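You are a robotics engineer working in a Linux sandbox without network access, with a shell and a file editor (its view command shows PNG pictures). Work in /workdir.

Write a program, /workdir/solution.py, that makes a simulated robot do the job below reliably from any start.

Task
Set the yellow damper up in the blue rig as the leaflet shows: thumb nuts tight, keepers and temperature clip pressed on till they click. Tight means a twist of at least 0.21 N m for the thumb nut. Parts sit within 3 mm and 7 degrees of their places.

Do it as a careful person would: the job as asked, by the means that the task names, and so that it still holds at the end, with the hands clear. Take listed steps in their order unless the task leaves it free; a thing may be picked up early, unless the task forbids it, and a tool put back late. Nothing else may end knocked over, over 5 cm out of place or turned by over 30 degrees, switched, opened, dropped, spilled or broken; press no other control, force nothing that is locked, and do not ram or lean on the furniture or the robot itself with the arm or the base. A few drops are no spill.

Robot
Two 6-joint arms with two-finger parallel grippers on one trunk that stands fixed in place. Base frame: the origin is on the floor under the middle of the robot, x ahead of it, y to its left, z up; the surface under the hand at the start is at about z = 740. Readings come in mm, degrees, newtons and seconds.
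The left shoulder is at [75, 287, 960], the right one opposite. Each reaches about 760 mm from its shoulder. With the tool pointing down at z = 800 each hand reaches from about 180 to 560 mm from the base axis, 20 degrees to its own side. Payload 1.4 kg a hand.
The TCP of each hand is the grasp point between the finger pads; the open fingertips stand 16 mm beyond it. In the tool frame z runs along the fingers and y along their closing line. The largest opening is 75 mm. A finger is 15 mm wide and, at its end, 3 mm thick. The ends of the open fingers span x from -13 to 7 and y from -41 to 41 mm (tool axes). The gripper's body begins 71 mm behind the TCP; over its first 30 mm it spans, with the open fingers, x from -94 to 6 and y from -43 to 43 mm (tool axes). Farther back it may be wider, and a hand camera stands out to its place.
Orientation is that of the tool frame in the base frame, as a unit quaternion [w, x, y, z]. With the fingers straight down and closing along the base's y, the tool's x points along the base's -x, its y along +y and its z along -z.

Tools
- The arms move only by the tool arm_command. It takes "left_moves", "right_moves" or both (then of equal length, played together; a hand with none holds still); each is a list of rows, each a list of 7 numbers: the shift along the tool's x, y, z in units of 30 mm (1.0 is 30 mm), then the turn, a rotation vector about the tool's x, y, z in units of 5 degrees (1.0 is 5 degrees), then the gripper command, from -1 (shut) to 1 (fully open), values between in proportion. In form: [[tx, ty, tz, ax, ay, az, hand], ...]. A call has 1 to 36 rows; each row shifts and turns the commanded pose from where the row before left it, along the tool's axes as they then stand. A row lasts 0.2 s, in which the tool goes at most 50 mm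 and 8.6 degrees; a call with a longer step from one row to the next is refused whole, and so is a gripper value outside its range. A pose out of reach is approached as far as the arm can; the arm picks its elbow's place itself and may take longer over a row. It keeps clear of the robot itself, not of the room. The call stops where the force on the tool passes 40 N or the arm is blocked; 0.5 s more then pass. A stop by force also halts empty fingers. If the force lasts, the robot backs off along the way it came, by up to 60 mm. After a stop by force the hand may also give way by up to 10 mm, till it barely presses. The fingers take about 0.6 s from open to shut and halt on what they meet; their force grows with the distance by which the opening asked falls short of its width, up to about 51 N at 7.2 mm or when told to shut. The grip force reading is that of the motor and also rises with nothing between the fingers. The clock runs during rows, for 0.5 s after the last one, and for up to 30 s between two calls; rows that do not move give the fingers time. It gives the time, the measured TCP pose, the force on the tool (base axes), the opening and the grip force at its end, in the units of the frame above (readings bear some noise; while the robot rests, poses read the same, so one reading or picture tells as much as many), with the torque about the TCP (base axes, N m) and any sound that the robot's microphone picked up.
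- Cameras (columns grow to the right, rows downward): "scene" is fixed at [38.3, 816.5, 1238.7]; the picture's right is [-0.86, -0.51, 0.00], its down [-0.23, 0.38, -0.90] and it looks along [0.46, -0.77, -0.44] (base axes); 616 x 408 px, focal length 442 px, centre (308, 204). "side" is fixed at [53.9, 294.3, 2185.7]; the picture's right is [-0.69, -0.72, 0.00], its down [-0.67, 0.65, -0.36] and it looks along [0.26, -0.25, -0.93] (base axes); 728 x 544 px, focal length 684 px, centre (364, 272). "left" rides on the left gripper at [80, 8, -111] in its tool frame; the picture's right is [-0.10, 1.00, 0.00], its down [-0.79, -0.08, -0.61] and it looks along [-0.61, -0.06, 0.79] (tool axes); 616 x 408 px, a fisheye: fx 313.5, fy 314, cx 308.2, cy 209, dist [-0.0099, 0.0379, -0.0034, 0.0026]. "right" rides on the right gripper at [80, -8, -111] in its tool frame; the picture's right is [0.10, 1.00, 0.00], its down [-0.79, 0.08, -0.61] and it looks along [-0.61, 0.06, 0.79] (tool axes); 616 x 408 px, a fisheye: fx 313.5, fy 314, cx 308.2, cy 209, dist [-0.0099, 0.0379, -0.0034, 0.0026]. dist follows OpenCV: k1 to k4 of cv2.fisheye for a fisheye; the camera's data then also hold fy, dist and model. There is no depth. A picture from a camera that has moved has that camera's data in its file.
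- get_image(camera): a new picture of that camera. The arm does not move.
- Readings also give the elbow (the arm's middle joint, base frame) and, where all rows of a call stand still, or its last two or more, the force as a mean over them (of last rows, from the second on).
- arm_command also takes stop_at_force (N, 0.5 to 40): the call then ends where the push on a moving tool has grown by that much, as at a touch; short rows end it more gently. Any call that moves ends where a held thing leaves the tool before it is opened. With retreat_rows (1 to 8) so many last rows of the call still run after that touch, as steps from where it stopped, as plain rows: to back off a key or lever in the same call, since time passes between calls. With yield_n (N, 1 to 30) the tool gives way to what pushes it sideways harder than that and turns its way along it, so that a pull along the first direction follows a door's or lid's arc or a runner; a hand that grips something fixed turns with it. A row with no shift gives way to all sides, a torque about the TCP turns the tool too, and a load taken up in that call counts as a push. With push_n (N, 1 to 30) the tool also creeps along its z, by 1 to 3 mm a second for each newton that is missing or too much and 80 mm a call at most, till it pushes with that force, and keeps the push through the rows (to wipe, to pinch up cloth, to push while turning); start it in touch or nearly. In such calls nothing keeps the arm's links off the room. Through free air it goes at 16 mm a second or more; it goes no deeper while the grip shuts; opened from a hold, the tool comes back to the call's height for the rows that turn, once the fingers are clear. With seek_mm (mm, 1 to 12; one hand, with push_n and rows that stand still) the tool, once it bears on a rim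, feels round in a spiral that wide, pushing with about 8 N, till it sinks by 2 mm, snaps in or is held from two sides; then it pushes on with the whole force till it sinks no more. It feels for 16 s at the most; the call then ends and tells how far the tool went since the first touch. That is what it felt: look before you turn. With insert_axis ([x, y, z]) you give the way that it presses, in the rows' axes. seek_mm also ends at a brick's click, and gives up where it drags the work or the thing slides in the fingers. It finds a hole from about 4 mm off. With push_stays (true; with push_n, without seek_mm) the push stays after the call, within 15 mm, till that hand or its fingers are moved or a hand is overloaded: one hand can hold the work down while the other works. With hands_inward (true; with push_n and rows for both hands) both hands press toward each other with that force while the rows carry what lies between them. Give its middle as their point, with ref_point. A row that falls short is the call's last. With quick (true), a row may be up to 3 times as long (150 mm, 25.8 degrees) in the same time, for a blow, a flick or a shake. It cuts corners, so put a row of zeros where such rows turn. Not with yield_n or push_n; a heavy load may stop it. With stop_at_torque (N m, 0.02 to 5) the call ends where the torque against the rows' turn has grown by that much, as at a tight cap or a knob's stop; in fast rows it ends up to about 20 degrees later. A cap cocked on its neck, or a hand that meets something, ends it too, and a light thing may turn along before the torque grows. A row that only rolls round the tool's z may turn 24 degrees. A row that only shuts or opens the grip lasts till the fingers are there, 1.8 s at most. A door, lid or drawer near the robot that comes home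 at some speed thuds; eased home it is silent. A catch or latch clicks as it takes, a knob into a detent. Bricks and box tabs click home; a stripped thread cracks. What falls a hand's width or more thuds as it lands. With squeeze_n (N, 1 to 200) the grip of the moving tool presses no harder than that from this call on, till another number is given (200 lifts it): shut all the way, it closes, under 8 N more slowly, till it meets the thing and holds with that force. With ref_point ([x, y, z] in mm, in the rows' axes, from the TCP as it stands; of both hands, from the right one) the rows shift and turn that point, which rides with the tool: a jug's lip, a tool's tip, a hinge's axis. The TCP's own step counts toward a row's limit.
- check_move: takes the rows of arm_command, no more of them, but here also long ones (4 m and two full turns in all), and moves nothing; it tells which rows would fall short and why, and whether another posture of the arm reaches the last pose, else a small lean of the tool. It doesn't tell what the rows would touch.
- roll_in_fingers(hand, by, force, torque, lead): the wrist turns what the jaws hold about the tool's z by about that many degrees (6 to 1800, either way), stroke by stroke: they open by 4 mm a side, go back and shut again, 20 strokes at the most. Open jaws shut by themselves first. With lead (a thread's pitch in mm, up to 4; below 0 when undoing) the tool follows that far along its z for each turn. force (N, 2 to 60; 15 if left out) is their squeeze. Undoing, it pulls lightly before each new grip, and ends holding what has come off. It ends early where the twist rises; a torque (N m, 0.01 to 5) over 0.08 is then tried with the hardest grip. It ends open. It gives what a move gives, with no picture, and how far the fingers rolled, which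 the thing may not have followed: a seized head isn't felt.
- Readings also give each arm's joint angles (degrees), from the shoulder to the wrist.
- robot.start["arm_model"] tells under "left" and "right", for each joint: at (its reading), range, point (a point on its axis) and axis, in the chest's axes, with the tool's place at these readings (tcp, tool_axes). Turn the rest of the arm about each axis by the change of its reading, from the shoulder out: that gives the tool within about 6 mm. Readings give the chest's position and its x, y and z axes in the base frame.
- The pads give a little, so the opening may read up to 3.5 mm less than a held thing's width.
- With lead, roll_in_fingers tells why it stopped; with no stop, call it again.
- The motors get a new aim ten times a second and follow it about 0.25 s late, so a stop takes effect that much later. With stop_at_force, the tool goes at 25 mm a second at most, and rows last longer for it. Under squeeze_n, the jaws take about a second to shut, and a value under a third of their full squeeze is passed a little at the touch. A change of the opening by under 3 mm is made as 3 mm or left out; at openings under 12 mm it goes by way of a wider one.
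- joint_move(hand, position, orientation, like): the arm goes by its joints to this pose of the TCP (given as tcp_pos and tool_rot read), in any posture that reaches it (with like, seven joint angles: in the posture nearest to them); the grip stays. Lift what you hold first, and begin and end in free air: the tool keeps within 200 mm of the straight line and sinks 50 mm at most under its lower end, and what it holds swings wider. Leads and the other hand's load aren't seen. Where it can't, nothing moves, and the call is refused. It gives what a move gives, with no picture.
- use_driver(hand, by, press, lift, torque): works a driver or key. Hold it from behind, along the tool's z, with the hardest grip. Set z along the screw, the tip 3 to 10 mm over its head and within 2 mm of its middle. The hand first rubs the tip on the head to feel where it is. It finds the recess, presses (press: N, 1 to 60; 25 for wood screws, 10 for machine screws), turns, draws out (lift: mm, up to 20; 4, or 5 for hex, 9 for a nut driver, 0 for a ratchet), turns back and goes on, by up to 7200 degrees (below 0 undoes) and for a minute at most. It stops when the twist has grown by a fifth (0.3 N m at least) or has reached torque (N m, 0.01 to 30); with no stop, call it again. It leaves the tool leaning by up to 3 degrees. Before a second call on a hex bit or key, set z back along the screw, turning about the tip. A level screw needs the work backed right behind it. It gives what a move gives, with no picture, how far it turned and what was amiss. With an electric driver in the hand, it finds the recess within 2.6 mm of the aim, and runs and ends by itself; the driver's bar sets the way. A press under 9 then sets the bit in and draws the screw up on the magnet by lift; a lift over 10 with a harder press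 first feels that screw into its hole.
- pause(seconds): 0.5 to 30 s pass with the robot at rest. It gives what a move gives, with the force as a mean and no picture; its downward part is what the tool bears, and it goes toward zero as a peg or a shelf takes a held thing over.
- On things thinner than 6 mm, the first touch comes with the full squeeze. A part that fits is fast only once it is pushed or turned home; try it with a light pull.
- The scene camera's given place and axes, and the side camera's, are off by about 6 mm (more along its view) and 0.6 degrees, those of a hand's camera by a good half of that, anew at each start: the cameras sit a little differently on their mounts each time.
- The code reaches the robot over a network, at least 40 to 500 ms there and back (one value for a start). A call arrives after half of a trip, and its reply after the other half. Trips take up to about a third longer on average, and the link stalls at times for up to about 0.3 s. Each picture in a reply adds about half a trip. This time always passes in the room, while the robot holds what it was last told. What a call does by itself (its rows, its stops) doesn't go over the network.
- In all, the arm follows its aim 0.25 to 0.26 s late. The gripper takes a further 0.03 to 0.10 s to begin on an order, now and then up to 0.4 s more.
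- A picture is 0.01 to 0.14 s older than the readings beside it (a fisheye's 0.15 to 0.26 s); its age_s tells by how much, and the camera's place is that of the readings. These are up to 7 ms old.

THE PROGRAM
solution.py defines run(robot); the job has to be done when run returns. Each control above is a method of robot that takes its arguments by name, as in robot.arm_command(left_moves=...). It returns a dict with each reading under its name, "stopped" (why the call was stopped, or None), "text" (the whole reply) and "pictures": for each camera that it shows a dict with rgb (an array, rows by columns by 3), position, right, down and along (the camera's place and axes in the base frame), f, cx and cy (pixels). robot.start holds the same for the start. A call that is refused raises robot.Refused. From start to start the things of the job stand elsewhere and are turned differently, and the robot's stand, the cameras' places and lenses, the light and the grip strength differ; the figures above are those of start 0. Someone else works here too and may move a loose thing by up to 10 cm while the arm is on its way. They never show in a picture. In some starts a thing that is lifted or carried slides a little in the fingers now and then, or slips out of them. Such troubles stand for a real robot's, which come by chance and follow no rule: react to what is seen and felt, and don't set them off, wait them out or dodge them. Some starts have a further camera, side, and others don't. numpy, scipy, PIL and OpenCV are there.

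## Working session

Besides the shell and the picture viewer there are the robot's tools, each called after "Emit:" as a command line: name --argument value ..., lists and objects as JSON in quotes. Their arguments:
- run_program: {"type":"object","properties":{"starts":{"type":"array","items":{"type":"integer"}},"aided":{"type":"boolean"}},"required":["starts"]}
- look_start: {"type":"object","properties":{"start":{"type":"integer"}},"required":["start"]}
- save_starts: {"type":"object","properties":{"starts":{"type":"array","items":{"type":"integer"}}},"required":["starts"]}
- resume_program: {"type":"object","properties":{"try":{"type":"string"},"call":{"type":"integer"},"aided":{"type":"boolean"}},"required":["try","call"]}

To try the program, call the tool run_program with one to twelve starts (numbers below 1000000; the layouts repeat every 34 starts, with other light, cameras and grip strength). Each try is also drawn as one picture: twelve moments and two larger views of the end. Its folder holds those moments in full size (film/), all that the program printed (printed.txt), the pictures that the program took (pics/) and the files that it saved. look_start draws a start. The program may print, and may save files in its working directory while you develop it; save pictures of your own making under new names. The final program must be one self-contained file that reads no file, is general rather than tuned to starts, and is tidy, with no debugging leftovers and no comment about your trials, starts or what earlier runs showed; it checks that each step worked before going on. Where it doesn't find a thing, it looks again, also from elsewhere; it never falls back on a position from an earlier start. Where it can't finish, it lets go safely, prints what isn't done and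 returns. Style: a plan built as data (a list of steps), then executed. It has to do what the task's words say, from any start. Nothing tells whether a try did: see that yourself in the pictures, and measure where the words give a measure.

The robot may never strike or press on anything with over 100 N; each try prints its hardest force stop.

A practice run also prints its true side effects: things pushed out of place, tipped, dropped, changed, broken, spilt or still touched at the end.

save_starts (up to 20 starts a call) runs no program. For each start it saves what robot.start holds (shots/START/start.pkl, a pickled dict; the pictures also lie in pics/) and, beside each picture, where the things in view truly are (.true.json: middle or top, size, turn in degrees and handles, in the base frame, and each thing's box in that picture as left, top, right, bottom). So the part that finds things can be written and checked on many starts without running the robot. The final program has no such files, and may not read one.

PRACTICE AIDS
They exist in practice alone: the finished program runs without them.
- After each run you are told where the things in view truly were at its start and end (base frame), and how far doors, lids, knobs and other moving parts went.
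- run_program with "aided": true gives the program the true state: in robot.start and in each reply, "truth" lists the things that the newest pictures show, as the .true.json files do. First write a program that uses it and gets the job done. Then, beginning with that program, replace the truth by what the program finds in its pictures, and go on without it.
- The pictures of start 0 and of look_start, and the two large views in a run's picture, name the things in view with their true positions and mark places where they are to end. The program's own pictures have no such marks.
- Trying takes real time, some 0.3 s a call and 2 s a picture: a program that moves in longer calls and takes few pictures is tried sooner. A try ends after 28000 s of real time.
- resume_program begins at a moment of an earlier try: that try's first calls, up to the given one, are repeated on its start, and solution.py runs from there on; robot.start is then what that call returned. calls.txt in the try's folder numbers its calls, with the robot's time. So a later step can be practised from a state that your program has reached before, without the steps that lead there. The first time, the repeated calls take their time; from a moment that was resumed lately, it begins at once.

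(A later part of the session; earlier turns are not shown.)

View /workdir/v/a.png

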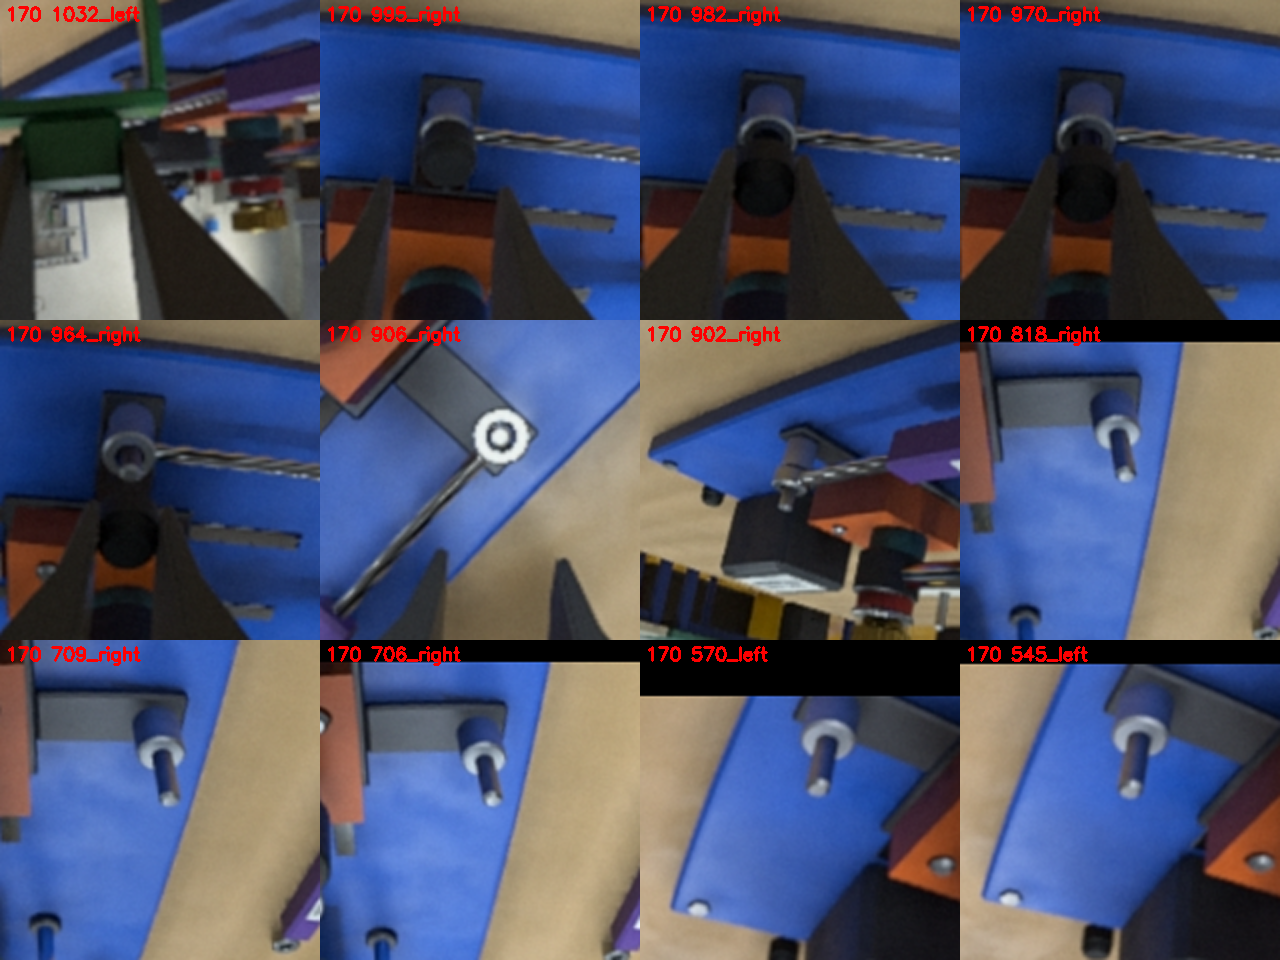

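Emit:
run_program --starts '[182,183,184,185,186,187,188,189,190,191,192,193]' --aided true

```text
start 182: the program ran to its end; ended at 1630 s after 746 calls; force stops 0; side effects: none; picture: runs/052_start182/film.png
truly, at the start (base frame, mm): load cell middle [701.0, 452.0, 775.0], turned -147.0 degrees; crosshead block middle [781.0, -282.0, 775.0], turned -41.0 degrees; test damper middle [385.0, 137.0, 758.0], turned 75.0 degrees; eye spacer middle [739.0, 308.0, 746.0], turned -110.0 degrees; eye bush middle [446.0, 318.0, 753.0], turned 57.0 degrees; eye washer middle [549.0, 433.0, 760.0], turned -110.0 degrees; load weight middle [410.0, -317.0, 747.0], turned 117.0 degrees; eye spacer middle [493.0, -148.0, 746.0], turned 4.0 degrees; eye bush middle [425.0, -193.0, 753.0], turned 126.0 degrees; eye washer middle [529.0, 376.0, 760.0], turned -110.0 degrees; load weight middle [554.0, -264.0, 747.0], turned -150.0 degrees; stroke sensor middle [466.0, 80.0, 748.0], turned -92.0 degrees; load saddle middle [384.0, -76.0, 762.0], turned 112.0 degrees; thumb nut middle [512.0, 228.0, 748.0], turned -42.0 degrees; sensor keeper middle [397.0, 318.0, 747.0], turned -57.0 degrees; thumb nut middle [477.0, -81.0, 748.0], turned 153.0 degrees
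truly, at the end (base frame, mm): load cell middle [615.0, 256.0, 795.0], turned -89.0 degrees; crosshead block middle [615.0, -37.0, 795.0], turned -90.0 degrees; test damper middle [615.0, 100.0, 802.0], turned -90.0 degrees; eye spacer middle [616.0, 226.0, 786.0], turned -105.0 degrees; eye bush middle [446.0, 318.0, 753.0], turned 57.0 degrees; eye washer middle [549.0, 433.0, 760.0], turned -110.0 degrees; load weight middle [410.0, -317.0, 747.0], turned 117.0 degrees; eye spacer middle [616.0, -25.0, 786.0], turned 14.0 degrees; eye bush middle [425.0, -193.0, 753.0], turned 126.0 degrees; eye washer middle [529.0, 376.0, 760.0], turned -110.0 degrees; load weight middle [554.0, -264.0, 747.0], turned -150.0 degrees; stroke sensor middle [549.0, 70.0, 778.0], turned -90.0 degrees; load saddle middle [384.0, -76.0, 762.0], turned 112.0 degrees; thumb nut middle [512.0, 228.0, 748.0], turned -42.0 degrees; sensor keeper middle [397.0, 318.0, 747.0], turned -57.0 degrees; thumb nut middle [477.0, -81.0, 748.0], turned 153.0 degrees
load cell on its pad: forced drop
damper on both pins: forced drop
damper on both pins: forced drop
sensor on its studs: forced drop
sensor on its studs: forced drop
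sensor on its studs: it had to be tipped over
sensor on its studs: it had to be tipped over

start 183: the program ran to its end; ended at 4419 s after 1677 calls; force stops 0; side effects: none; picture: runs/052_start183/film.png
truly, at the start (base frame, mm): load cell middle [629.0, 101.0, 775.0], turned -98.0 degrees; crosshead block middle [629.0, -368.0, 775.0], turned -89.0 degrees; test damper middle [318.0, 74.0, 758.0], turned -88.0 degrees; eye spacer middle [440.0, 505.0, 746.0], turned -35.0 degrees; eye bush middle [327.0, 279.0, 753.0], turned 106.0 degrees; eye washer middle [420.0, 369.0, 760.0], turned -115.0 degrees; load weight middle [321.0, -156.0, 747.0], turned 10.0 degrees; eye spacer middle [630.0, -154.0, 746.0], turned -24.0 degrees; eye bush middle [649.0, -98.0, 753.0], turned 33.0 degrees; eye washer middle [395.0, 315.0, 760.0], turned -115.0 degrees; load weight middle [345.0, -422.0, 747.0], turned 33.0 degrees; stroke sensor middle [378.0, 37.0, 748.0], turned -93.0 degrees; load saddle middle [395.0, -242.0, 762.0], turned 16.0 degrees; thumb nut middle [618.0, 325.0, 748.0], turned -166.0 degrees; sensor keeper middle [703.0, 382.0, 747.0], turned -118.0 degrees; thumb nut middle [615.0, -445.0, 748.0], turned -148.0 degrees
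truly, at the end (base frame, mm): load cell middle [515.0, 206.0, 795.0], turned -89.0 degrees; crosshead block middle [514.0, -88.0, 795.0], turned -89.0 degrees; test damper middle [516.0, 49.0, 802.0], turned -91.0 degrees; eye spacer middle [516.0, 175.0, 786.0], turned -79.0 degrees; eye bush middle [327.0, 279.0, 753.0], turned 106.0 degrees; eye washer middle [420.0, 369.0, 760.0], turned -115.0 degrees; load weight middle [321.0, -156.0, 747.0], turned 10.0 degrees; eye spacer middle [514.0, -75.0, 786.0], turned -42.0 degrees; eye bush middle [649.0, -98.0, 753.0], turned 33.0 degrees; eye washer middle [395.0, 315.0, 760.0], turned -115.0 degrees; load weight middle [345.0, -422.0, 747.0], turned 33.0 degrees; stroke sensor middle [449.0, 19.0, 778.0], turned -90.0 degrees; load saddle middle [395.0, -242.0, 762.0], turned 16.0 degrees; thumb nut middle [618.0, 325.0, 748.0], turned -166.0 degrees; sensor keeper middle [703.0, 382.0, 747.0], turned -118.0 degrees; thumb nut middle [615.0, -445.0, 748.0], turned -148.0 degrees
load cell on its pad: forced drop
load cell on its pad: it is nowhere to be seen
load cell on its pad: it is nowhere to be seen
load cell on its pad: it had to be dragged clear
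damper on both pins: forced drop
damper on both pins: forced drop
damper on both pins: it had to be tipped over
damper on both pins: it had to be dragged clear
sensor on its studs: it isn't where it was
sensor on its studs: forced drop
sensor on its studs: the fingers didn't shut on it as they should
sensor on its studs: it had to be tipped over
sensor on its studs: forced drop
sensor on its studs: it had to be tipped over
sensor on its studs: it had to be tipped over
sensor on its studs: it had to be tipped over
sensor on its studs: it had to be tipped over

start 184: the program ran to its end; ended at 1884 s after 829 calls; force stops 0; side effects: none; picture: runs/052_start184/film.png
truly, at the start (base frame, mm): load cell middle [605.0, 341.0, 775.0], turned 123.0 degrees; crosshead block middle [369.0, -278.0, 775.0], turned -174.0 degrees; test damper middle [329.0, -11.0, 758.0], turned 88.0 degrees; eye spacer middle [447.0, 519.0, 746.0], turned 21.0 degrees; eye bush middle [321.0, 448.0, 753.0], turned 62.0 degrees; eye washer middle [441.0, 408.0, 760.0], turned -71.0 degrees; load weight middle [533.0, -290.0, 747.0], turned -15.0 degrees; eye spacer middle [262.0, -51.0, 746.0], turned -18.0 degrees; eye bush middle [402.0, -211.0, 753.0], turned -27.0 degrees; eye washer middle [461.0, 351.0, 760.0], turned -71.0 degrees; load weight middle [319.0, -421.0, 747.0], turned 69.0 degrees; stroke sensor middle [396.0, 75.0, 748.0], turned 79.0 degrees; load saddle middle [718.0, -234.0, 762.0], turned -117.0 degrees; thumb nut middle [397.0, 253.0, 748.0], turned 47.0 degrees; sensor keeper middle [265.0, 147.0, 747.0], turned -137.0 degrees; thumb nut middle [662.0, -362.0, 748.0], turned 118.0 degrees
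truly, at the end (base frame, mm): load cell middle [515.0, 206.0, 795.0], turned -90.0 degrees; crosshead block middle [515.0, -88.0, 795.0], turned -90.0 degrees; test damper middle [513.0, 48.0, 802.0], turned -90.0 degrees; eye spacer middle [515.0, 174.0, 786.0], turned -28.0 degrees; eye bush middle [321.0, 448.0, 753.0], turned 62.0 degrees; eye washer middle [441.0, 408.0, 760.0], turned -71.0 degrees; load weight middle [533.0, -290.0, 747.0], turned -15.0 degrees; eye spacer middle [515.0, -75.0, 786.0], turned -104.0 degrees; eye bush middle [402.0, -211.0, 753.0], turned -27.0 degrees; eye washer middle [461.0, 351.0, 760.0], turned -71.0 degrees; load weight middle [319.0, -421.0, 747.0], turned 69.0 degrees; stroke sensor middle [449.0, 20.0, 778.0], turned -90.0 degrees; load saddle middle [718.0, -234.0, 762.0], turned -117.0 degrees; thumb nut middle [397.0, 253.0, 748.0], turned 47.0 degrees; thumb nut middle [662.0, -362.0, 748.0], turned 118.0 degrees; sensor keeper middle [308.0, -300.0, 747.0], turned 28.0 degrees
crosshead on the carriage: stopped in row 6 (right hand): the held thing left the tool; the commanded pose is now the measured one
damper on both pins: forced drop
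damper on both pins: forced drop
sensor on its studs: forced drop
sensor on its studs: it had to be tipped over
sensor on its studs: it had to be tipped over
sensor on its studs: it had to be tipped over
sensor on its studs: it had to be tipped over
sensor on its studs: forced drop

start 185: the program ran to its end; ended at 2716 s after 1098 calls; force stops 0; side effects: none; picture: runs/052_start185/film.png
truly, at the start (base frame, mm): load cell middle [637.0, 449.0, 775.0], turned 86.0 degrees; crosshead block middle [721.0, -313.0, 775.0], turned 79.0 degrees; test damper middle [428.0, -20.0, 758.0], turned -100.0 degrees; eye spacer middle [461.0, 424.0, 746.0], turned -165.0 degrees; eye bush middle [360.0, 387.0, 753.0], turned 11.0 degrees; eye washer middle [534.0, 460.0, 760.0], turned -68.0 degrees; load weight middle [389.0, -291.0, 747.0], turned -30.0 degrees; eye spacer middle [471.0, -205.0, 746.0], turned 109.0 degrees; eye bush middle [506.0, -78.0, 753.0], turned 81.0 degrees; eye washer middle [557.0, 404.0, 760.0], turned -68.0 degrees; load weight middle [630.0, -419.0, 747.0], turned 12.0 degrees; stroke sensor middle [510.0, 85.0, 748.0], turned 85.0 degrees; load saddle middle [575.0, -213.0, 762.0], turned 0.0 degrees; thumb nut middle [366.0, 271.0, 748.0], turned -57.0 degrees; sensor keeper middle [716.0, 220.0, 747.0], turned 166.0 degrees; thumb nut middle [525.0, -330.0, 748.0], turned -101.0 degrees
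truly, at the end (base frame, mm): load cell middle [616.0, 256.0, 795.0], turned -88.0 degrees; crosshead block middle [615.0, -38.0, 795.0], turned -90.0 degrees; test damper middle [616.0, 102.0, 802.0], turned -89.0 degrees; eye spacer middle [617.0, 224.0, 786.0], turned 164.0 degrees; eye bush middle [360.0, 387.0, 753.0], turned 11.0 degrees; eye washer middle [534.0, 460.0, 760.0], turned -68.0 degrees; load weight middle [389.0, -291.0, 747.0], turned -30.0 degrees; eye spacer middle [616.0, -26.0, 786.0], turned 140.0 degrees; eye bush middle [512.0, -77.0, 753.0], turned 73.0 degrees; eye washer middle [557.0, 404.0, 760.0], turned -68.0 degrees; load weight middle [630.0, -419.0, 747.0], turned 12.0 degrees; stroke sensor middle [549.0, 70.0, 778.0], turned -90.0 degrees; load saddle middle [575.0, -213.0, 762.0], turned 0.0 degrees; thumb nut middle [366.0, 271.0, 748.0], turned -57.0 degrees; sensor keeper middle [596.0, 165.0, 762.0], turned -153.0 degrees; thumb nut middle [525.0, -330.0, 748.0], turned -101.0 degrees
load cell on its pad: forced drop
damper on both pins: forced drop
damper on both pins: forced drop
sensor on its studs: it isn't where it was
sensor on its studs: it had to be dragged clear
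sensor on its studs: it had to be dragged clear
sensor on its studs: forced drop
sensor on its studs: forced drop
sensor on its studs: it had to be tipped over
sensor on its studs: it had to be tipped over

start 186: the program ran to its end; ended at 3912 s after 1873 calls; force stops 0; side effects: none; picture: runs/052_start186/film.png
truly, at the start (base frame, mm): load cell middle [612.0, 429.0, 775.0], turned 172.0 degrees; crosshead block middle [545.0, -318.0, 775.0], turned -11.0 degrees; test damper middle [242.0, 81.0, 758.0], turned -105.0 degrees; eye spacer middle [238.0, 261.0, 746.0], turned -176.0 degrees; eye bush middle [508.0, 423.0, 753.0], turned 67.0 degrees; eye washer middle [351.0, 377.0, 760.0], turned -75.0 degrees; load weight middle [443.0, -429.0, 747.0], turned -94.0 degrees; eye spacer middle [314.0, -118.0, 746.0], turned 72.0 degrees; eye bush middle [542.0, -189.0, 753.0], turned 79.0 degrees; eye washer middle [366.0, 319.0, 760.0], turned -75.0 degrees; load weight middle [432.0, -325.0, 747.0], turned -65.0 degrees; stroke sensor middle [341.0, 49.0, 748.0], turned -91.0 degrees; load saddle middle [295.0, -406.0, 762.0], turned -37.0 degrees; thumb nut middle [471.0, 352.0, 748.0], turned -39.0 degrees; sensor keeper middle [224.0, 342.0, 747.0], turned 93.0 degrees; thumb nut middle [250.0, -241.0, 748.0], turned 58.0 degrees
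truly, at the end (base frame, mm): load cell middle [465.0, 206.0, 795.0], turned -91.0 degrees; crosshead block middle [465.0, -87.0, 795.0], turned -91.0 degrees; test damper middle [463.0, 51.0, 802.0], turned -90.0 degrees; eye spacer middle [465.0, 176.0, 786.0], turned -165.0 degrees; eye bush middle [508.0, 423.0, 753.0], turned 67.0 degrees; eye washer middle [351.0, 377.0, 760.0], turned -75.0 degrees; load weight middle [443.0, -429.0, 747.0], turned -94.0 degrees; eye spacer middle [444.0, -71.0, 786.0], turned 59.0 degrees; eye bush middle [542.0, -189.0, 753.0], turned 79.0 degrees; eye washer middle [366.0, 319.0, 760.0], turned -75.0 degrees; load weight middle [432.0, -325.0, 747.0], turned -65.0 degrees; stroke sensor middle [399.0, 19.0, 778.0], turned -90.0 degrees; load saddle middle [295.0, -406.0, 762.0], turned -37.0 degrees; thumb nut middle [471.0, 352.0, 748.0], turned -39.0 degrees; sensor keeper middle [224.0, 342.0, 747.0], turned 93.0 degrees; thumb nut middle [250.0, -241.0, 748.0], turned 58.0 degrees
load cell on its pad: it isn't where it was
load cell on its pad: forced drop
spacer on the crosshead pin: stopped in row 11 (right hand): the held thing left the tool; the commanded pose is now the measured one
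spacer on the crosshead pin: it is nowhere to be seen
spacer on the crosshead pin: it is nowhere to be seen
spacer on the crosshead pin: it is nowhere to be seen
spacer on the crosshead pin: it is nowhere to be seen
spacer on the crosshead pin: it is nowhere to be seen
spacer on the crosshead pin: it is nowhere to be seen
spacer on the crosshead pin: it is nowhere to be seen
spacer on the crosshead pin: it is nowhere to be seen
spacer on the crosshead pin: it is nowhere to be seen
FAILED 3
damper on both pins: forced drop
damper on both pins: it had to be tipped over
damper on both pins: forced drop
damper on both pins: stopped in row 6 (left hand): the held thing left the tool; the commanded pose is now the measured one
sensor on its studs: forced drop
sensor on its studs: it doesn't sit in its place

start 187: the program ran to its end; ended at 1367 s after 645 calls; force stops 0; side effects: none; picture: runs/052_start187/film.png
truly, at the start (base frame, mm): load cell middle [637.0, 316.0, 775.0], turned -113.0 degrees; crosshead block middle [484.0, -261.0, 775.0], turned -38.0 degrees; test damper middle [242.0, 265.0, 758.0], turned 85.0 degrees; eye spacer middle [363.0, 391.0, 746.0], turned -34.0 degrees; eye bush middle [421.0, 469.0, 753.0], turned -72.0 degrees; eye washer middle [533.0, 432.0, 760.0], turned -101.0 degrees; load weight middle [287.0, -392.0, 747.0], turned -29.0 degrees; eye spacer middle [227.0, -117.0, 746.0], turned -111.0 degrees; eye bush middle [200.0, -235.0, 753.0], turned 92.0 degrees; eye washer middle [522.0, 373.0, 760.0], turned -101.0 degrees; load weight middle [560.0, -92.0, 747.0], turned 78.0 degrees; stroke sensor middle [344.0, -32.0, 748.0], turned -78.0 degrees; load saddle middle [305.0, -237.0, 762.0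], turned 91.0 degrees; thumb nut middle [326.0, 114.0, 748.0], turned 179.0 degrees; sensor keeper middle [331.0, 294.0, 747.0], turned 18.0 degrees; thumb nut middle [222.0, -316.0, 748.0], turned 126.0 degrees
truly, at the end (base frame, mm): load cell middle [465.0, 256.0, 795.0], turned -91.0 degrees; crosshead block middle [464.0, -38.0, 795.0], turned -89.0 degrees; test damper middle [465.0, 99.0, 802.0], turned -90.0 degrees; eye spacer middle [465.0, 224.0, 786.0], turned -85.0 degrees; eye bush middle [421.0, 469.0, 753.0], turned -72.0 degrees; eye washer middle [533.0, 432.0, 760.0], turned -101.0 degrees; load weight middle [287.0, -392.0, 747.0], turned -29.0 degrees; eye spacer middle [464.0, -25.0, 786.0], turned 155.0 degrees; eye bush middle [200.0, -235.0, 753.0], turned 92.0 degrees; eye washer middle [522.0, 373.0, 760.0], turned -101.0 degrees; load weight middle [560.0, -92.0, 747.0], turned 78.0 degrees; stroke sensor middle [399.0, 70.0, 778.0], turned -90.0 degrees; load saddle middle [305.0, -237.0, 762.0], turned 91.0 degrees; thumb nut middle [324.0, 114.0, 748.0], turned 178.0 degrees; sensor keeper middle [331.0, 294.0, 747.0], turned 18.0 degrees; thumb nut middle [222.0, -316.0, 748.0], turned 126.0 degrees
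damper on both pins: forced drop
damper on both pins: the arm didn't get where it was sent
damper on both pins: forced drop
damper on both pins: it had to be tipped over
sensor on its studs: forced drop
sensor on its studs: it had to be tipped over
sensor on its studs: forced drop

start 188: the program ran to its end; ended at 2068 s after 935 calls; force stops 0; side effects: none; picture: runs/052_start188/film.png
truly, at the start (base frame, mm): load cell middle [343.0, 420.0, 775.0], turned 176.0 degrees; crosshead block middle [669.0, -129.0, 775.0], turned 98.0 degrees; test damper middle [285.0, 44.0, 758.0], turned -85.0 degrees; eye spacer middle [267.0, 334.0, 746.0], turned 111.0 degrees; eye bush middle [372.0, 493.0, 753.0], turned -133.0 degrees; eye washer middle [490.0, 447.0, 760.0], turned -108.0 degrees; load weight middle [400.0, -208.0, 747.0], turned 31.0 degrees; eye spacer middle [363.0, -5.0, 746.0], turned -168.0 degrees; eye bush middle [722.0, -297.0, 753.0], turned 109.0 degrees; eye washer middle [471.0, 390.0, 760.0], turned -108.0 degrees; load weight middle [566.0, -381.0, 747.0], turned -142.0 degrees; stroke sensor middle [373.0, 169.0, 748.0], turned 88.0 degrees; load saddle middle [501.0, -214.0, 762.0], turned -76.0 degrees; thumb nut middle [419.0, 564.0, 748.0], turned 67.0 degrees; sensor keeper middle [606.0, 48.0, 747.0], turned -76.0 degrees; thumb nut middle [594.0, -243.0, 748.0], turned -100.0 degrees
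truly, at the end (base frame, mm): load cell middle [515.0, 255.0, 795.0], turned -90.0 degrees; crosshead block middle [514.0, -38.0, 795.0], turned -89.0 degrees; test damper middle [516.0, 99.0, 802.0], turned -90.0 degrees; eye spacer middle [515.0, 224.0, 786.0], turned 31.0 degrees; eye bush middle [372.0, 493.0, 753.0], turned -133.0 degrees; eye washer middle [490.0, 447.0, 760.0], turned -108.0 degrees; load weight middle [400.0, -208.0, 747.0], turned 31.0 degrees; eye spacer middle [514.0, -26.0, 786.0], turned -113.0 degrees; eye bush middle [722.0, -297.0, 753.0], turned 109.0 degrees; eye washer middle [471.0, 390.0, 760.0], turned -108.0 degrees; load weight middle [566.0, -381.0, 747.0], turned -142.0 degrees; stroke sensor middle [450.0, 70.0, 778.0], turned -90.0 degrees; load saddle middle [501.0, -214.0, 762.0], turned -76.0 degrees; thumb nut middle [419.0, 564.0, 748.0], turned 67.0 degrees; sensor keeper middle [584.0, 55.0, 748.0], turned 52.0 degrees; thumb nut middle [594.0, -243.0, 748.0], turned -100.0 degrees
load cell on its pad: forced drop
spacer on the crosshead pin: stopped in row 7 (right hand): the held thing left the tool; the commanded pose is now the measured one
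damper on both pins: forced drop
damper on both pins: it isn't where it was
damper on both pins: forced drop
damper on both pins: it had to be tipped over
damper on both pins: it had to be tipped over
sensor on its studs: it isn't where it was
sensor on its studs: forced drop
sensor on its studs: forced drop
sensor on its studs: it had to be tipped over

start 189: the program ran to its end; ended at 4491 s after 1716 calls; force stops 0; side effects: none; picture: runs/052_start189/film.png
truly, at the start (base frame, mm): load cell middle [674.0, 429.0, 775.0], turned 55.0 degrees; crosshead block middle [462.0, -273.0, 775.0], turned 151.0 degrees; test damper middle [343.0, 135.0, 758.0], turned -85.0 degrees; eye spacer middle [408.0, 291.0, 746.0], turned -169.0 degrees; eye bush middle [701.0, 511.0, 753.0], turned -94.0 degrees; eye washer middle [548.0, 524.0, 760.0], turned -73.0 degrees; load weight middle [608.0, -216.0, 747.0], turned -168.0 degrees; eye spacer middle [406.0, 144.0, 746.0], turned -172.0 degrees; eye bush middle [308.0, -83.0, 753.0], turned 122.0 degrees; eye washer middle [565.0, 466.0, 760.0], turned -73.0 degrees; load weight middle [459.0, -177.0, 747.0], turned 97.0 degrees; stroke sensor middle [586.0, 228.0, 748.0], turned -88.0 degrees; load saddle middle [611.0, -62.0, 762.0], turned -173.0 degrees; thumb nut middle [380.0, 350.0, 748.0], turned 158.0 degrees; sensor keeper middle [367.0, 483.0, 747.0], turned 69.0 degrees; thumb nut middle [327.0, -218.0, 748.0], turned -105.0 degrees
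truly, at the end (base frame, mm): load cell middle [515.0, 306.0, 795.0], turned -90.0 degrees; crosshead block middle [515.0, 12.0, 795.0], turned -89.0 degrees; test damper middle [518.0, 149.0, 802.0], turned -90.0 degrees; eye spacer middle [515.0, 274.0, 786.0], turned -169.0 degrees; eye bush middle [701.0, 511.0, 753.0], turned -94.0 degrees; eye washer middle [548.0, 524.0, 760.0], turned -73.0 degrees; load weight middle [608.0, -216.0, 747.0], turned -168.0 degrees; eye spacer middle [515.0, 25.0, 786.0], turned 77.0 degrees; eye bush middle [308.0, -83.0, 753.0], turned 122.0 degrees; eye washer middle [565.0, 466.0, 760.0], turned -73.0 degrees; load weight middle [459.0, -177.0, 747.0], turned 97.0 degrees; stroke sensor middle [449.0, 120.0, 778.0], turned -90.0 degrees; load saddle middle [611.0, -62.0, 762.0], turned -173.0 degrees; thumb nut middle [380.0, 350.0, 748.0], turned 158.0 degrees; sensor keeper middle [367.0, 483.0, 747.0], turned 69.0 degrees; thumb nut middle [327.0, -218.0, 748.0], turned -105.0 degrees
load cell on its pad: forced drop
crosshead on the carriage: stopped in row 1 (right hand): the held thing left the tool; the commanded pose is now the measured one
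crosshead on the carriage: it is nowhere to be seen
crosshead on the carriage: stopped in row 4 (left hand): the arm was blocked (hand on something outside); the commanded pose is now the measured one
crosshead on the carriage: it is nowhere to be seen
spacer on the crosshead pin: stopped in row 10 (left hand): the held thing left the tool; the commanded pose is now the measured one
damper on both pins: forced drop
damper on both pins: forced drop
damper on both pins: stopped in row 8 (left hand): the held thing left the tool; the commanded pose is now the measured one
sensor on its studs: it had to be dragged clear
sensor on its studs: it had to be dragged clear
sensor on its studs: it had to be dragged clear
sensor on its studs: it had to be dragged clear
sensor on its studs: forced drop
sensor on its studs: it had to be tipped over
sensor on its studs: it had to be tipped over
sensor on its studs: it had to be tipped over
sensor on its studs: forced drop

start 190: the program ran to its end; ended at 1654 s after 729 calls; force stops 0; side effects: none; picture: runs/052_start190/film.png
truly, at the start (base frame, mm): load cell middle [573.0, 467.0, 775.0], turned 80.0 degrees; crosshead block middle [308.0, -262.0, 775.0], turned 145.0 degrees; test damper middle [215.0, 38.0, 758.0], turned -86.0 degrees; eye spacer middle [279.0, 463.0, 746.0], turned 33.0 degrees; eye bush middle [260.0, 287.0, 753.0], turned 50.0 degrees; eye washer middle [404.0, 487.0, 760.0], turned -60.0 degrees; load weight middle [193.0, -388.0, 747.0], turned 150.0 degrees; eye spacer middle [457.0, -206.0, 746.0], turned -76.0 degrees; eye bush middle [213.0, -208.0, 753.0], turned -66.0 degrees; eye washer middle [434.0, 435.0, 760.0], turned -60.0 degrees; load weight middle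 [485.0, -274.0, 747.0], turned -20.0 degrees; stroke sensor middle [269.0, 119.0, 748.0], turned -89.0 degrees; load saddle middle [390.0, -364.0, 762.0], turned 134.0 degrees; thumb nut middle [353.0, 364.0, 748.0], turned 169.0 degrees; sensor keeper middle [592.0, 311.0, 747.0], turned -10.0 degrees; thumb nut middle [217.0, -275.0, 748.0], turned -44.0 degrees
truly, at the end (base frame, mm): load cell middle [415.0, 256.0, 795.0], turned -91.0 degrees; crosshead block middle [414.0, -38.0, 795.0], turned -89.0 degrees; test damper middle [415.0, 102.0, 802.0], turned -90.0 degrees; eye spacer middle [415.0, 225.0, 786.0], turned -33.0 degrees; eye bush middle [260.0, 287.0, 753.0], turned 50.0 degrees; eye washer middle [404.0, 487.0, 760.0], turned -60.0 degrees; load weight middle [193.0, -388.0, 747.0], turned 150.0 degrees; eye spacer middle [414.0, -24.0, 786.0], turned -1.0 degrees; eye bush middle [213.0, -208.0, 753.0], turned -66.0 degrees; eye washer middle [434.0, 435.0, 760.0], turned -60.0 degrees; load weight middle [485.0, -274.0, 747.0], turned -20.0 degrees; stroke sensor middle [349.0, 70.0, 778.0], turned -90.0 degrees; load saddle middle [390.0, -364.0, 762.0], turned 134.0 degrees; thumb nut middle [353.0, 364.0, 748.0], turned 169.0 degrees; sensor keeper middle [592.0, 311.0, 747.0], turned -10.0 degrees; thumb nut middle [217.0, -275.0, 748.0], turned -44.0 degrees
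damper on both pins: forced drop
damper on both pins: forced drop
sensor on its studs: forced drop
sensor on its studs: it had to be tipped over
sensor on its studs: it had to be tipped over
sensor on its studs: it had to be tipped over
sensor on its studs: forced drop
sensor on its studs: it had to be tipped over

start 191: the program ran to its end; ended at 1751 s after 774 calls; force stops 0; side effects: none; picture: runs/052_start191/film.png
truly, at the start (base frame, mm): load cell middle [621.0, 481.0, 775.0], turned 117.0 degrees; crosshead block middle [622.0, -274.0, 775.0], turned 8.0 degrees; test damper middle [219.0, 129.0, 758.0], turned -69.0 degrees; eye spacer middle [459.0, 496.0, 746.0], turned 75.0 degrees; eye bush middle [519.0, 431.0, 753.0], turned 59.0 degrees; eye washer middle [304.0, 410.0, 760.0], turned -109.0 degrees; load weight middle [482.0, -181.0, 747.0], turned -7.0 degrees; eye spacer middle [297.0, -231.0, 746.0], turned -151.0 degrees; eye bush middle [215.0, -184.0, 753.0], turned 125.0 degrees; eye washer middle [284.0, 354.0, 760.0], turned -109.0 degrees; load weight middle [369.0, -183.0, 747.0], turned -105.0 degrees; stroke sensor middle [320.0, 130.0, 748.0], turned -90.0 degrees; load saddle middle [323.0, -325.0, 762.0], turned -119.0 degrees; thumb nut middle [283.0, 493.0, 748.0], turned -127.0 degrees; sensor keeper middle [354.0, 153.0, 747.0], turned -152.0 degrees; thumb nut middle [267.0, -113.0, 748.0], turned 133.0 degrees
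truly, at the end (base frame, mm): load cell middle [465.0, 306.0, 795.0], turned -91.0 degrees; crosshead block middle [465.0, 12.0, 795.0], turned -90.0 degrees; test damper middle [465.0, 149.0, 802.0], turned -90.0 degrees; eye spacer middle [465.0, 275.0, 786.0], turned 28.0 degrees; eye bush middle [519.0, 431.0, 753.0], turned 59.0 degrees; eye washer middle [304.0, 410.0, 760.0], turned -109.0 degrees; load weight middle [482.0, -181.0, 747.0], turned -7.0 degrees; eye spacer middle [465.0, 24.0, 786.0], turned -171.0 degrees; eye bush middle [215.0, -184.0, 753.0], turned 125.0 degrees; eye washer middle [284.0, 354.0, 760.0], turned -109.0 degrees; load weight middle [383.0, -186.0, 747.0], turned -110.0 degrees; stroke sensor middle [399.0, 120.0, 778.0], turned -90.0 degrees; load saddle middle [318.0, -327.0, 762.0], turned -116.0 degrees; thumb nut middle [283.0, 493.0, 748.0], turned -127.0 degrees; sensor keeper middle [322.0, 155.0, 747.0], turned -151.0 degrees; thumb nut middle [267.0, -113.0, 748.0], turned 133.0 degrees
load cell on its pad: forced drop
spacer on the load cell pin: it isn't where it was
damper on both pins: forced drop
damper on both pins: forced drop
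sensor on its studs: forced drop
sensor on its studs: forced drop
sensor on its studs: it had to be tipped over
sensor on its studs: it had to be tipped over

start 192: the program ran to its end; ended at 1318 s after 613 calls; force stops 0; side effects: none; picture: runs/052_start192/film.png
truly, at the start (base frame, mm): load cell middle [383.0, 231.0, 775.0], turned -88.0 degrees; crosshead block middle [614.0, -297.0, 775.0], turned 17.0 degrees; test damper middle [301.0, 39.0, 758.0], turned -89.0 degrees; eye spacer middle [618.0, 202.0, 746.0], turned -143.0 degrees; eye bush middle [623.0, 74.0, 753.0], turned 170.0 degrees; eye washer middle [375.0, 419.0, 760.0], turned -67.0 degrees; load weight middle [357.0, -382.0, 747.0], turned 37.0 degrees; eye spacer middle [371.0, -166.0, 746.0], turned -133.0 degrees; eye bush middle [475.0, -252.0, 753.0], turned 67.0 degrees; eye washer middle [399.0, 364.0, 760.0], turned -67.0 degrees; load weight middle [471.0, -350.0, 747.0], turned 35.0 degrees; stroke sensor middle [350.0, 23.0, 748.0], turned 87.0 degrees; load saddle middle [367.0, -248.0, 762.0], turned -87.0 degrees; thumb nut middle [452.0, 542.0, 748.0], turned 62.0 degrees; sensor keeper middle [416.0, 95.0, 747.0], turned -75.0 degrees; thumb nut middle [615.0, -166.0, 748.0], turned -160.0 degrees
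truly, at the end (base frame, mm): load cell middle [515.0, 256.0, 795.0], turned -90.0 degrees; crosshead block middle [515.0, -37.0, 795.0], turned -90.0 degrees; test damper middle [515.0, 98.0, 802.0], turned -90.0 degrees; eye spacer middle [516.0, 226.0, 786.0], turned -168.0 degrees; eye bush middle [612.0, 80.0, 753.0], turned -160.0 degrees; eye washer middle [375.0, 419.0, 760.0], turned -67.0 degrees; load weight middle [357.0, -382.0, 747.0], turned 37.0 degrees; eye spacer middle [514.0, -25.0, 786.0], turned -143.0 degrees; eye bush middle [475.0, -252.0, 753.0], turned 67.0 degrees; eye washer middle [399.0, 364.0, 760.0], turned -67.0 degrees; load weight middle [471.0, -350.0, 747.0], turned 35.0 degrees; stroke sensor middle [449.0, 70.0, 778.0], turned -90.0 degrees; load saddle middle [367.0, -248.0, 762.0], turned -87.0 degrees; thumb nut middle [452.0, 542.0, 748.0], turned 62.0 degrees; sensor keeper middle [411.0, 97.0, 747.0], turned -76.0 degrees; thumb nut middle [615.0, -166.0, 748.0], turned -160.0 degrees
load cell on its pad: forced drop
crosshead on the carriage: it isn't where it was
damper on both pins: forced drop
damper on both pins: forced drop
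sensor on its studs: forced drop
sensor on its studs: forced drop

start 193: the program ran to its end; ended at 2564 s after 1133 calls; force stops 0; side effects: none; picture: runs/052_start193/film.png
truly, at the start (base frame, mm): load cell middle [566.0, 425.0, 775.0], turned 23.0 degrees; crosshead block middle [465.0, -221.0, 775.0], turned 129.0 degrees; test damper middle [252.0, 130.0, 758.0], turned -90.0 degrees; eye spacer middle [591.0, 211.0, 746.0], turned 159.0 degrees; eye bush middle [333.0, 597.0, 753.0], turned 22.0 degrees; eye washer middle [399.0, 484.0, 760.0], turned -56.0 degrees; load weight middle [269.0, -293.0, 747.0], turned 69.0 degrees; eye spacer middle [284.0, -45.0, 746.0], turned 96.0 degrees; eye bush middle [577.0, -244.0, 753.0], turned 65.0 degrees; eye washer middle [433.0, 434.0, 760.0], turned -56.0 degrees; load weight middle [356.0, -170.0, 747.0], turned -27.0 degrees; stroke sensor middle [335.0, 98.0, 748.0], turned -97.0 degrees; load saddle middle [580.0, -110.0, 762.0], turned 89.0 degrees; thumb nut middle [343.0, 272.0, 748.0], turned -85.0 degrees; sensor keeper middle [324.0, 518.0, 747.0], turned -59.0 degrees; thumb nut middle [584.0, -62.0, 748.0], turned 20.0 degrees
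truly, at the end (base frame, mm): load cell middle [464.0, 306.0, 795.0], turned -92.0 degrees; crosshead block middle [465.0, 13.0, 795.0], turned -90.0 degrees; test damper middle [464.0, 149.0, 802.0], turned -90.0 degrees; eye spacer middle [464.0, 274.0, 786.0], turned 164.0 degrees; eye bush middle [333.0, 597.0, 753.0], turned 22.0 degrees; eye washer middle [399.0, 484.0, 760.0], turned -56.0 degrees; load weight middle [269.0, -293.0, 747.0], turned 69.0 degrees; eye spacer middle [465.0, 26.0, 786.0], turned 146.0 degrees; eye bush middle [577.0, -244.0, 753.0], turned 65.0 degrees; eye washer middle [433.0, 434.0, 760.0], turned -56.0 degrees; load weight middle [356.0, -170.0, 747.0], turned -27.0 degrees; stroke sensor middle [399.0, 120.0, 778.0], turned -90.0 degrees; load saddle middle [580.0, -110.0, 762.0], turned 89.0 degrees; thumb nut middle [339.0, 280.0, 748.0], turned -83.0 degrees; sensor keeper middle [324.0, 518.0, 747.0], turned -59.0 degrees; thumb nut middle [584.0, -62.0, 748.0], turned 20.0 degrees
damper on both pins: forced drop
damper on both pins: something is in the hand's way
damper on both pins: the fingers didn't shut on it as they should
damper on both pins: it had to be tipped over
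damper on both pins: it had to be tipped over
damper on both pins: it had to be tipped over
damper on both pins: forced drop
damper on both pins: it isn't where it was
sensor on its studs: it isn't where it was
sensor on its studs: forced drop
sensor on its studs: it had to be tipped over
sensor on its studs: forced drop
sensor on its studs: it had to be tipped over
sensor on its studs: it had to be tipped over
sensor on its studs: it had to be tipped over
```

```bash
cd /workdir && cp sol_051.py solution.py && cat lg.sh && grep -n "SETBACK\|STEP\|again" runs/052_start186/log.txt | cut -c1-330 | head -24
```

```text
#!/bin/bash
# lg.sh run first last : log lines between call numbers
awk -v a=$2 -v b=$3 '{n=substr($1,2)+0} n>=a && n<=b' runs/$1/log.txt | grep -v "^\[[0-9 ]*\] rig\|base step" | uniq | sed 's/  */ /g; s/\[ /[/g; s/ \]/]/g' | cut -c1-${4:-200}
12:[94 202] SETBACK it isn't where it was
16:[110 226] again load cell [(array([149.54, 343.3 ,  12.34]), 0)] [([614.0, 368.0, 775.0], -174.0, 0, [740.0, 811.0])]
20:[128 267] SETBACK forced drop
47:[162 341] again load cell [(array([133.03, 326.97,  13.03]), 0)] [([597.0, 351.0, 775.0], -176.0, 0, [740.0, 811.0])]
61:[202 436] STEP 0 ok cpu 74.84 [([465.0, 206.0, 795.0], -91.0, 0, [760.0, 831.0])]
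76:[244 520] STEP 1 ok cpu 9.49 [([465.0, -87.0, 795.0], -90.0, 0, [760.0, 831.0])]
93:[277 582] STEP 2 ok cpu 8.26 [([465.0, 176.0, 786.0], -165.0, 0, [780.0, 792.0]), ([314.0, -118.0, 746.0], 72.0, 0, [740.0, 752.0])]
98:[289 617] SETBACK stopped in row 11 (right hand): the held thing left the tool; the commanded pose is now the measured one
121:[420 868] again spacer [] [([465.0, 176.0, 786.0], -165.0, 0, [780.0, 792.0]), ([444.0, -71.0, 786.0], 59.0, 0, [780.0, 792.0])]
142:[544 1119] again spacer [] [([465.0, 176.0, 786.0], -165.0, 0, [780.0, 792.0]), ([444.0, -71.0, 786.0], 59.0, 0, [780.0, 792.0])]
143:[544 1119] SETBACK it is nowhere to be seen
158:[657 1336] again spacer [] [([465.0, 176.0, 786.0], -165.0, 0, [780.0, 792.0]), ([444.0, -71.0, 786.0], 59.0, 0, [780.0, 792.0])]
159:[657 1336] SETBACK it is nowhere to be seen
174:[770 1559] again spacer [] [([465.0, 176.0, 786.0], -165.0, 0, [780.0, 792.0]), ([444.0, -71.0, 786.0], 59.0, 0, [780.0, 792.0])]
175:[770 1559] SETBACK it is nowhere to be seen
198:[896 1818] again spacer [] [([465.0, 176.0, 786.0], -165.0, 0, [780.0, 792.0]), ([444.0, -71.0, 786.0], 59.0, 0, [780.0, 792.0])]
199:[896 1818] SETBACK it is nowhere to be seen
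229:[1033 2097] again spacer [] [([465.0, 176.0, 786.0], -165.0, 0, [780.0, 792.0]), ([444.0, -71.0, 786.0], 59.0, 0, [780.0, 792.0])]
230:[1033 2097] SETBACK it is nowhere to be seen
244:[1147 2314] again spacer [] [([465.0, 176.0, 786.0], -165.0, 0, [780.0, 792.0]), ([444.0, -71.0, 786.0], 59.0, 0, [780.0, 792.0])]
245:[1147 2314] SETBACK it is nowhere to be seen
265:[1274 2584] again spacer [] [([465.0, 176.0, 786.0], -165.0, 0, [780.0, 792.0]), ([444.0, -71.0, 786.0], 59.0, 0, [780.0, 792.0])]
266:[1274 2584] SETBACK it is nowhere to be seen
272:[1375 2776] again spacer [] [([465.0, 176.0, 786.0], -165.0, 0, [780.0, 792.0]), ([444.0, -71.0, 786.0], 59.0, 0, [780.0, 792.0])]
```

```bash
cd /workdir && grep -n "SETBACK\|STEP\|again" runs/052_start189/log.txt | cut -c1-300 | head -50; echo; grep -n "SETBACK\|STEP\|again" runs/052_start183/log.txt | cut -c1-300 | head -50
```

```text
12:[101 236] SETBACK forced drop
39:[133 303] again load cell [(array([159.11, 301.33,  12.34]), 0)] [([672.0, 430.0, 775.0], 66.0, 0, [740.0, 811.0])]
66:[235 524] STEP 0 ok cpu 79.97 [([515.0, 306.0, 795.0], -89.0, 0, [760.0, 831.0])]
73:[254 582] SETBACK stopped in row 1 (right hand): the held thing left the tool; the commanded pose is now the measured one
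79:[361 808] again crosshead [] [([515.0, 26.0, 805.0], -90.0, 26, [760.0, 850.0])]
85:[466 1075] again crosshead [] [([507.0, 30.0, 805.0], -75.0, 26, [760.0, 850.0])]
86:[466 1075] SETBACK it is nowhere to be seen
124:[507 1219] again crosshead [(array([-10.73, -89.7 ,  32.95]), 1)] [([506.0, 37.0, 795.0], -93.0, 0, [760.0, 831.0])]
127:[519 1269] SETBACK stopped in row 4 (left hand): the arm was blocked (hand on something outside); the commanded pose is now the measured one
179:[653 1614] again crosshead [] [([523.0, 32.0, 795.0], -99.0, 0, [760.0, 831.0])]
218:[770 1934] again crosshead [] [([525.0, 42.0, 795.0], -110.0, 0, [760.0, 831.0])]
219:[770 1934] SETBACK it is nowhere to be seen
304:[898 2300] again crosshead [(array([ 37.18, -95.96,  31.65]), 13)] [([558.0, 33.0, 794.0], -138.0, 13, [750.0, 837.0])]
318:[925 2379] STEP 1 ok cpu 503.45 [([515.0, 12.0, 795.0], -90.0, 0, [760.0, 831.0])]
335:[957 2444] STEP 2 ok cpu 9.47 [([515.0, 274.0, 786.0], -169.0, 0, [780.0, 792.0]), ([406.0, 144.0, 746.0], -172.0, 0, [740.0, 752.0])]
340:[973 2484] SETBACK stopped in row 10 (left hand): the held thing left the tool; the commanded pose is now the measured one
359:[1017 2588] again spacer [(array([-39.74, -33.12,  21.05]), 0)] [([515.0, 274.0, 786.0], -169.0, 0, [780.0, 792.0]), ([475.0, 95.0, 760.0], 129.0, 0, [754.0, 766.0])]
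375:[1044 2658] STEP 3 ok cpu 34.25 [([515.0, 274.0, 786.0], -169.0, 0, [780.0, 792.0]), ([515.0, 25.0, 786.0], 75.0, 0, [780.0, 792.0])]
380:[1065 2698] SETBACK forced drop
427:[1097 2774] again sensor [(array([ 93.21, 107.94,   6.46]), 180)] [([607.0, 226.0, 748.0], -94.0, 180, [740.0, 756.0])]
432:[1111 2828] SETBACK forced drop
474:[1143 2907] again damper [(array([-141.49,   17.44,   19.17]), 2)] [([375.0, 128.0, 758.0], -85.0, 0, [740.0, 776.0])]
479:[1154 2963] SETBACK stopped in row 8 (left hand): the held thing left the tool; the commanded pose is now the measured one
525:[1194 3054] again damper [(array([-116.02,   -6.36,   30.4 ]), 22)] [([408.0, 107.0, 771.0], -59.0, 23, [731.0, 810.0])]
551:[1253 3191] STEP 4 ok cpu 235.65 [([518.0, 149.0, 802.0], -90.0, 0, [784.0, 820.0])]
556:[1267 3255] SETBACK it had to be dragged clear
605:[1295 3324] again sensor [(array([115.3 , 122.32,   6.46]), 180)] [([630.0, 240.0, 748.0], -94.0, 180, [740.0, 756.0])]
609:[1303 3375] SETBACK it had to be dragged clear
655:[1331 3442] again sensor [(array([136.01, 136.68,   6.46]), 180)] [([650.0, 254.0, 748.0], -96.0, 180, [740.0, 756.0])]
659:[1340 3492] SETBACK it had to be dragged clear
713:[1368 3555] again sensor [(array([134.16, 159.18,   6.46]), 180)] []
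717:[1377 3606] SETBACK it had to be dragged clear
771:[1405 3672] again sensor [(array([133.58, 182.23,   6.46]), 180)] [([647.0, 301.0, 748.0], -96.0, 180, [740.0, 756.0])]
775:[1426 3740] SETBACK forced drop
832:[1458 3818] again sensor [(array([105.59, 206.31,   6.46]), 180)] [([626.0, 326.0, 748.0], -56.0, 180, [740.0, 756.0])]
838:[1482 3897] SETBACK it had to be tipped over
882:[1510 3956] again sensor [(array([-157.34,  -11.76,    6.46]), 180)] [([361.0, 107.0, 748.0], -71.0, 180, [740.0, 756.0])]
888:[1530 4027] SETBACK it had to be tipped over
933:[1558 4083] again sensor [(array([-160.98,    2.8 ,    8.  ]), 90)] [([355.0, 141.0, 748.0], 75.0, 90, [740.0, 756.0])]
939:[1575 4148] SETBACK it had to be tipped over
983:[1603 4203] again sensor [(array([-234.61,  -11.51,    9.54]), 0)] [([283.0, 107.0, 748.0], -78.0, 0, [740.0, 756.0])]
987:[1620 4256] SETBACK forced drop
1040:[1660 4340] again sensor [(array([-126.01,  -22.38,   10.01]), 1)] [([390.0, 96.0, 748.0], -84.0, 0, [740.0, 756.0])]
1056:[1713 4477] STEP 11 ok cpu 608.70 [([449.0, 120.0, 778.0], -90.0, 0, [770.0, 786.0])]

12:[100 227] SETBACK forced drop
103:[256 640] again load cell [] [([657.0, 168.0, 758.0], -92.0, 90, [740.0, 776.0])]
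219:[411 1092] again load cell [] [([657.0, 168.0, 758.0], -92.0, 90, [740.0, 776.0])]
220:[411 1092] SETBACK it is nowhere to be seen
316:[563 1539] again load cell [] [([657.0, 168.0, 758.0], -92.0, 90, [740.0, 776.0])]
317:[563 1539] SETBACK it is nowhere to be seen
373:[688 1855] again load cell [(array([118.8 , 142.08,  21.12]), 90)] [([657.0, 168.0, 758.0], -92.0, 90, [740.0, 776.0])]
377:[699 1908] SETBACK it had to be dragged clear
402:[727 1970] again load cell [(array([ 98.45, 141.72,  12.34]), 0)] [([617.0, 169.0, 775.0], -83.0, 0, [740.0, 811.0])]
416:[753 2044] STEP 0 ok cpu 674.44 [([516.0, 206.0, 795.0], -89.0, 0, [760.0, 831.0])]
431:[790 2122] STEP 1 ok cpu 8.44 [([515.0, -87.0, 795.0], -90.0, 0, [760.0, 831.0])]
448:[823 2191] STEP 2 ok cpu 8.88 [([516.0, 175.0, 786.0], -79.0, 0, [780.0, 792.0]), ([630.0, -154.0, 746.0], -24.0, 0, [740.0, 752.0])]
465:[864 2274] STEP 3 ok cpu 8.29 [([516.0, 175.0, 786.0], -79.0, 0, [780.0, 792.0]), ([514.0, -75.0, 786.0], -42.0, 0, [780.0, 792.0])]
470:[877 2309] SETBACK forced drop
519:[913 2403] again damper [(array([-179.42,   55.84,   19.34]), 29)] [([336.0, 66.0, 758.0], -85.0, 30, [733.0, 782.0])]
523:[924 2448] SETBACK forced drop
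574:[960 2541] again damper [(array([-182.16,   29.35,   16.63]), 151)] [([336.0, 40.0, 758.0], -83.0, 150, [733.0, 782.0])]
580:[981 2611] SETBACK it had to be tipped over
632:[1009 2669] again damper [(array([-244.82,   78.88,   18.  ]), 90)] [([274.0, 90.0, 758.0], -83.0, 90, [740.0, 776.0])]
636:[1017 2718] SETBACK it had to be dragged clear
688:[1045 2780] again damper [(array([-224.22,   81.41,   19.24]), 29)] [([294.0, 92.0, 758.0], -83.0, 30, [733.0, 782.0])]
719:[1135 2968] STEP 4 ok cpu 303.63 [([516.0, 49.0, 802.0], -91.0, 0, [784.0, 820.0])]
724:[1148 3012] SETBACK it isn't where it was
728:[1167 3052] again sensor [(array([-116.66,   17.17,    9.54]), 0)] [([399.0, 35.0, 748.0], -82.0, 0, [740.0, 756.0])]
732:[1180 3079] SETBACK forced drop
772:[1225 3189] again sensor [(array([-65.69,  37.39,  22.  ]), 90)] [([418.0, 8.0, 762.0], -117.0, 90, [754.0, 770.0])]
776:[1233 3235] SETBACK the fingers didn't shut on it as they should
819:[1272 3313] again sensor [(array([-93.8 , -10.51,  22.  ]), 90)] [([418.0, 8.0, 762.0], -117.0, 90, [754.0, 770.0])]
825:[1294 3391] SETBACK it had to be tipped over
869:[1326 3468] again sensor [(array([-165.79,  -10.7 ,    9.54]), 0)] [([345.0, 9.0, 748.0], -118.0, 0, [740.0, 756.0])]
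873:[1339 3520] SETBACK forced drop
947:[1396 3676] again sensor [(array([-52.53,   8.03,  24.92]), 89)] [([464.0, 26.0, 765.0], -91.0, 90, [754.0, 776.0])]
953:[1419 3748] SETBACK it had to be tipped over
997:[1449 3815] again sensor [(array([-168.27,  -10.25,    6.46]), 180)] [([342.0, 9.0, 748.0], -120.0, 180, [740.0, 756.0])]
1003:[1470 3888] SETBACK it had to be tipped over
1048:[1502 3961] again sensor [(array([-167.67,    2.85,    8.  ]), 90)] [([351.0, 40.0, 748.0], 56.0, 90, [740.0, 756.0])]
1054:[1525 4038] SETBACK it had to be tipped over
1098:[1560 4126] again sensor [(array([-238.39,  -71.91,    7.58]), 92)] [([276.0, -35.0, 748.0], 86.0, 90, [740.0, 756.0])]
1104:[1586 4205] SETBACK it had to be tipped over
1152:[1617 4279] again sensor [(array([-167.42,    9.81,    9.97]), 0)] [([349.0, 47.0, 748.0], 83.0, 0, [740.0, 756.0])]
1176:[1675 4409] STEP 11 ok cpu 432.81 [([449.0, 19.0, 778.0], -90.0, 0, [770.0, 786.0])]
```

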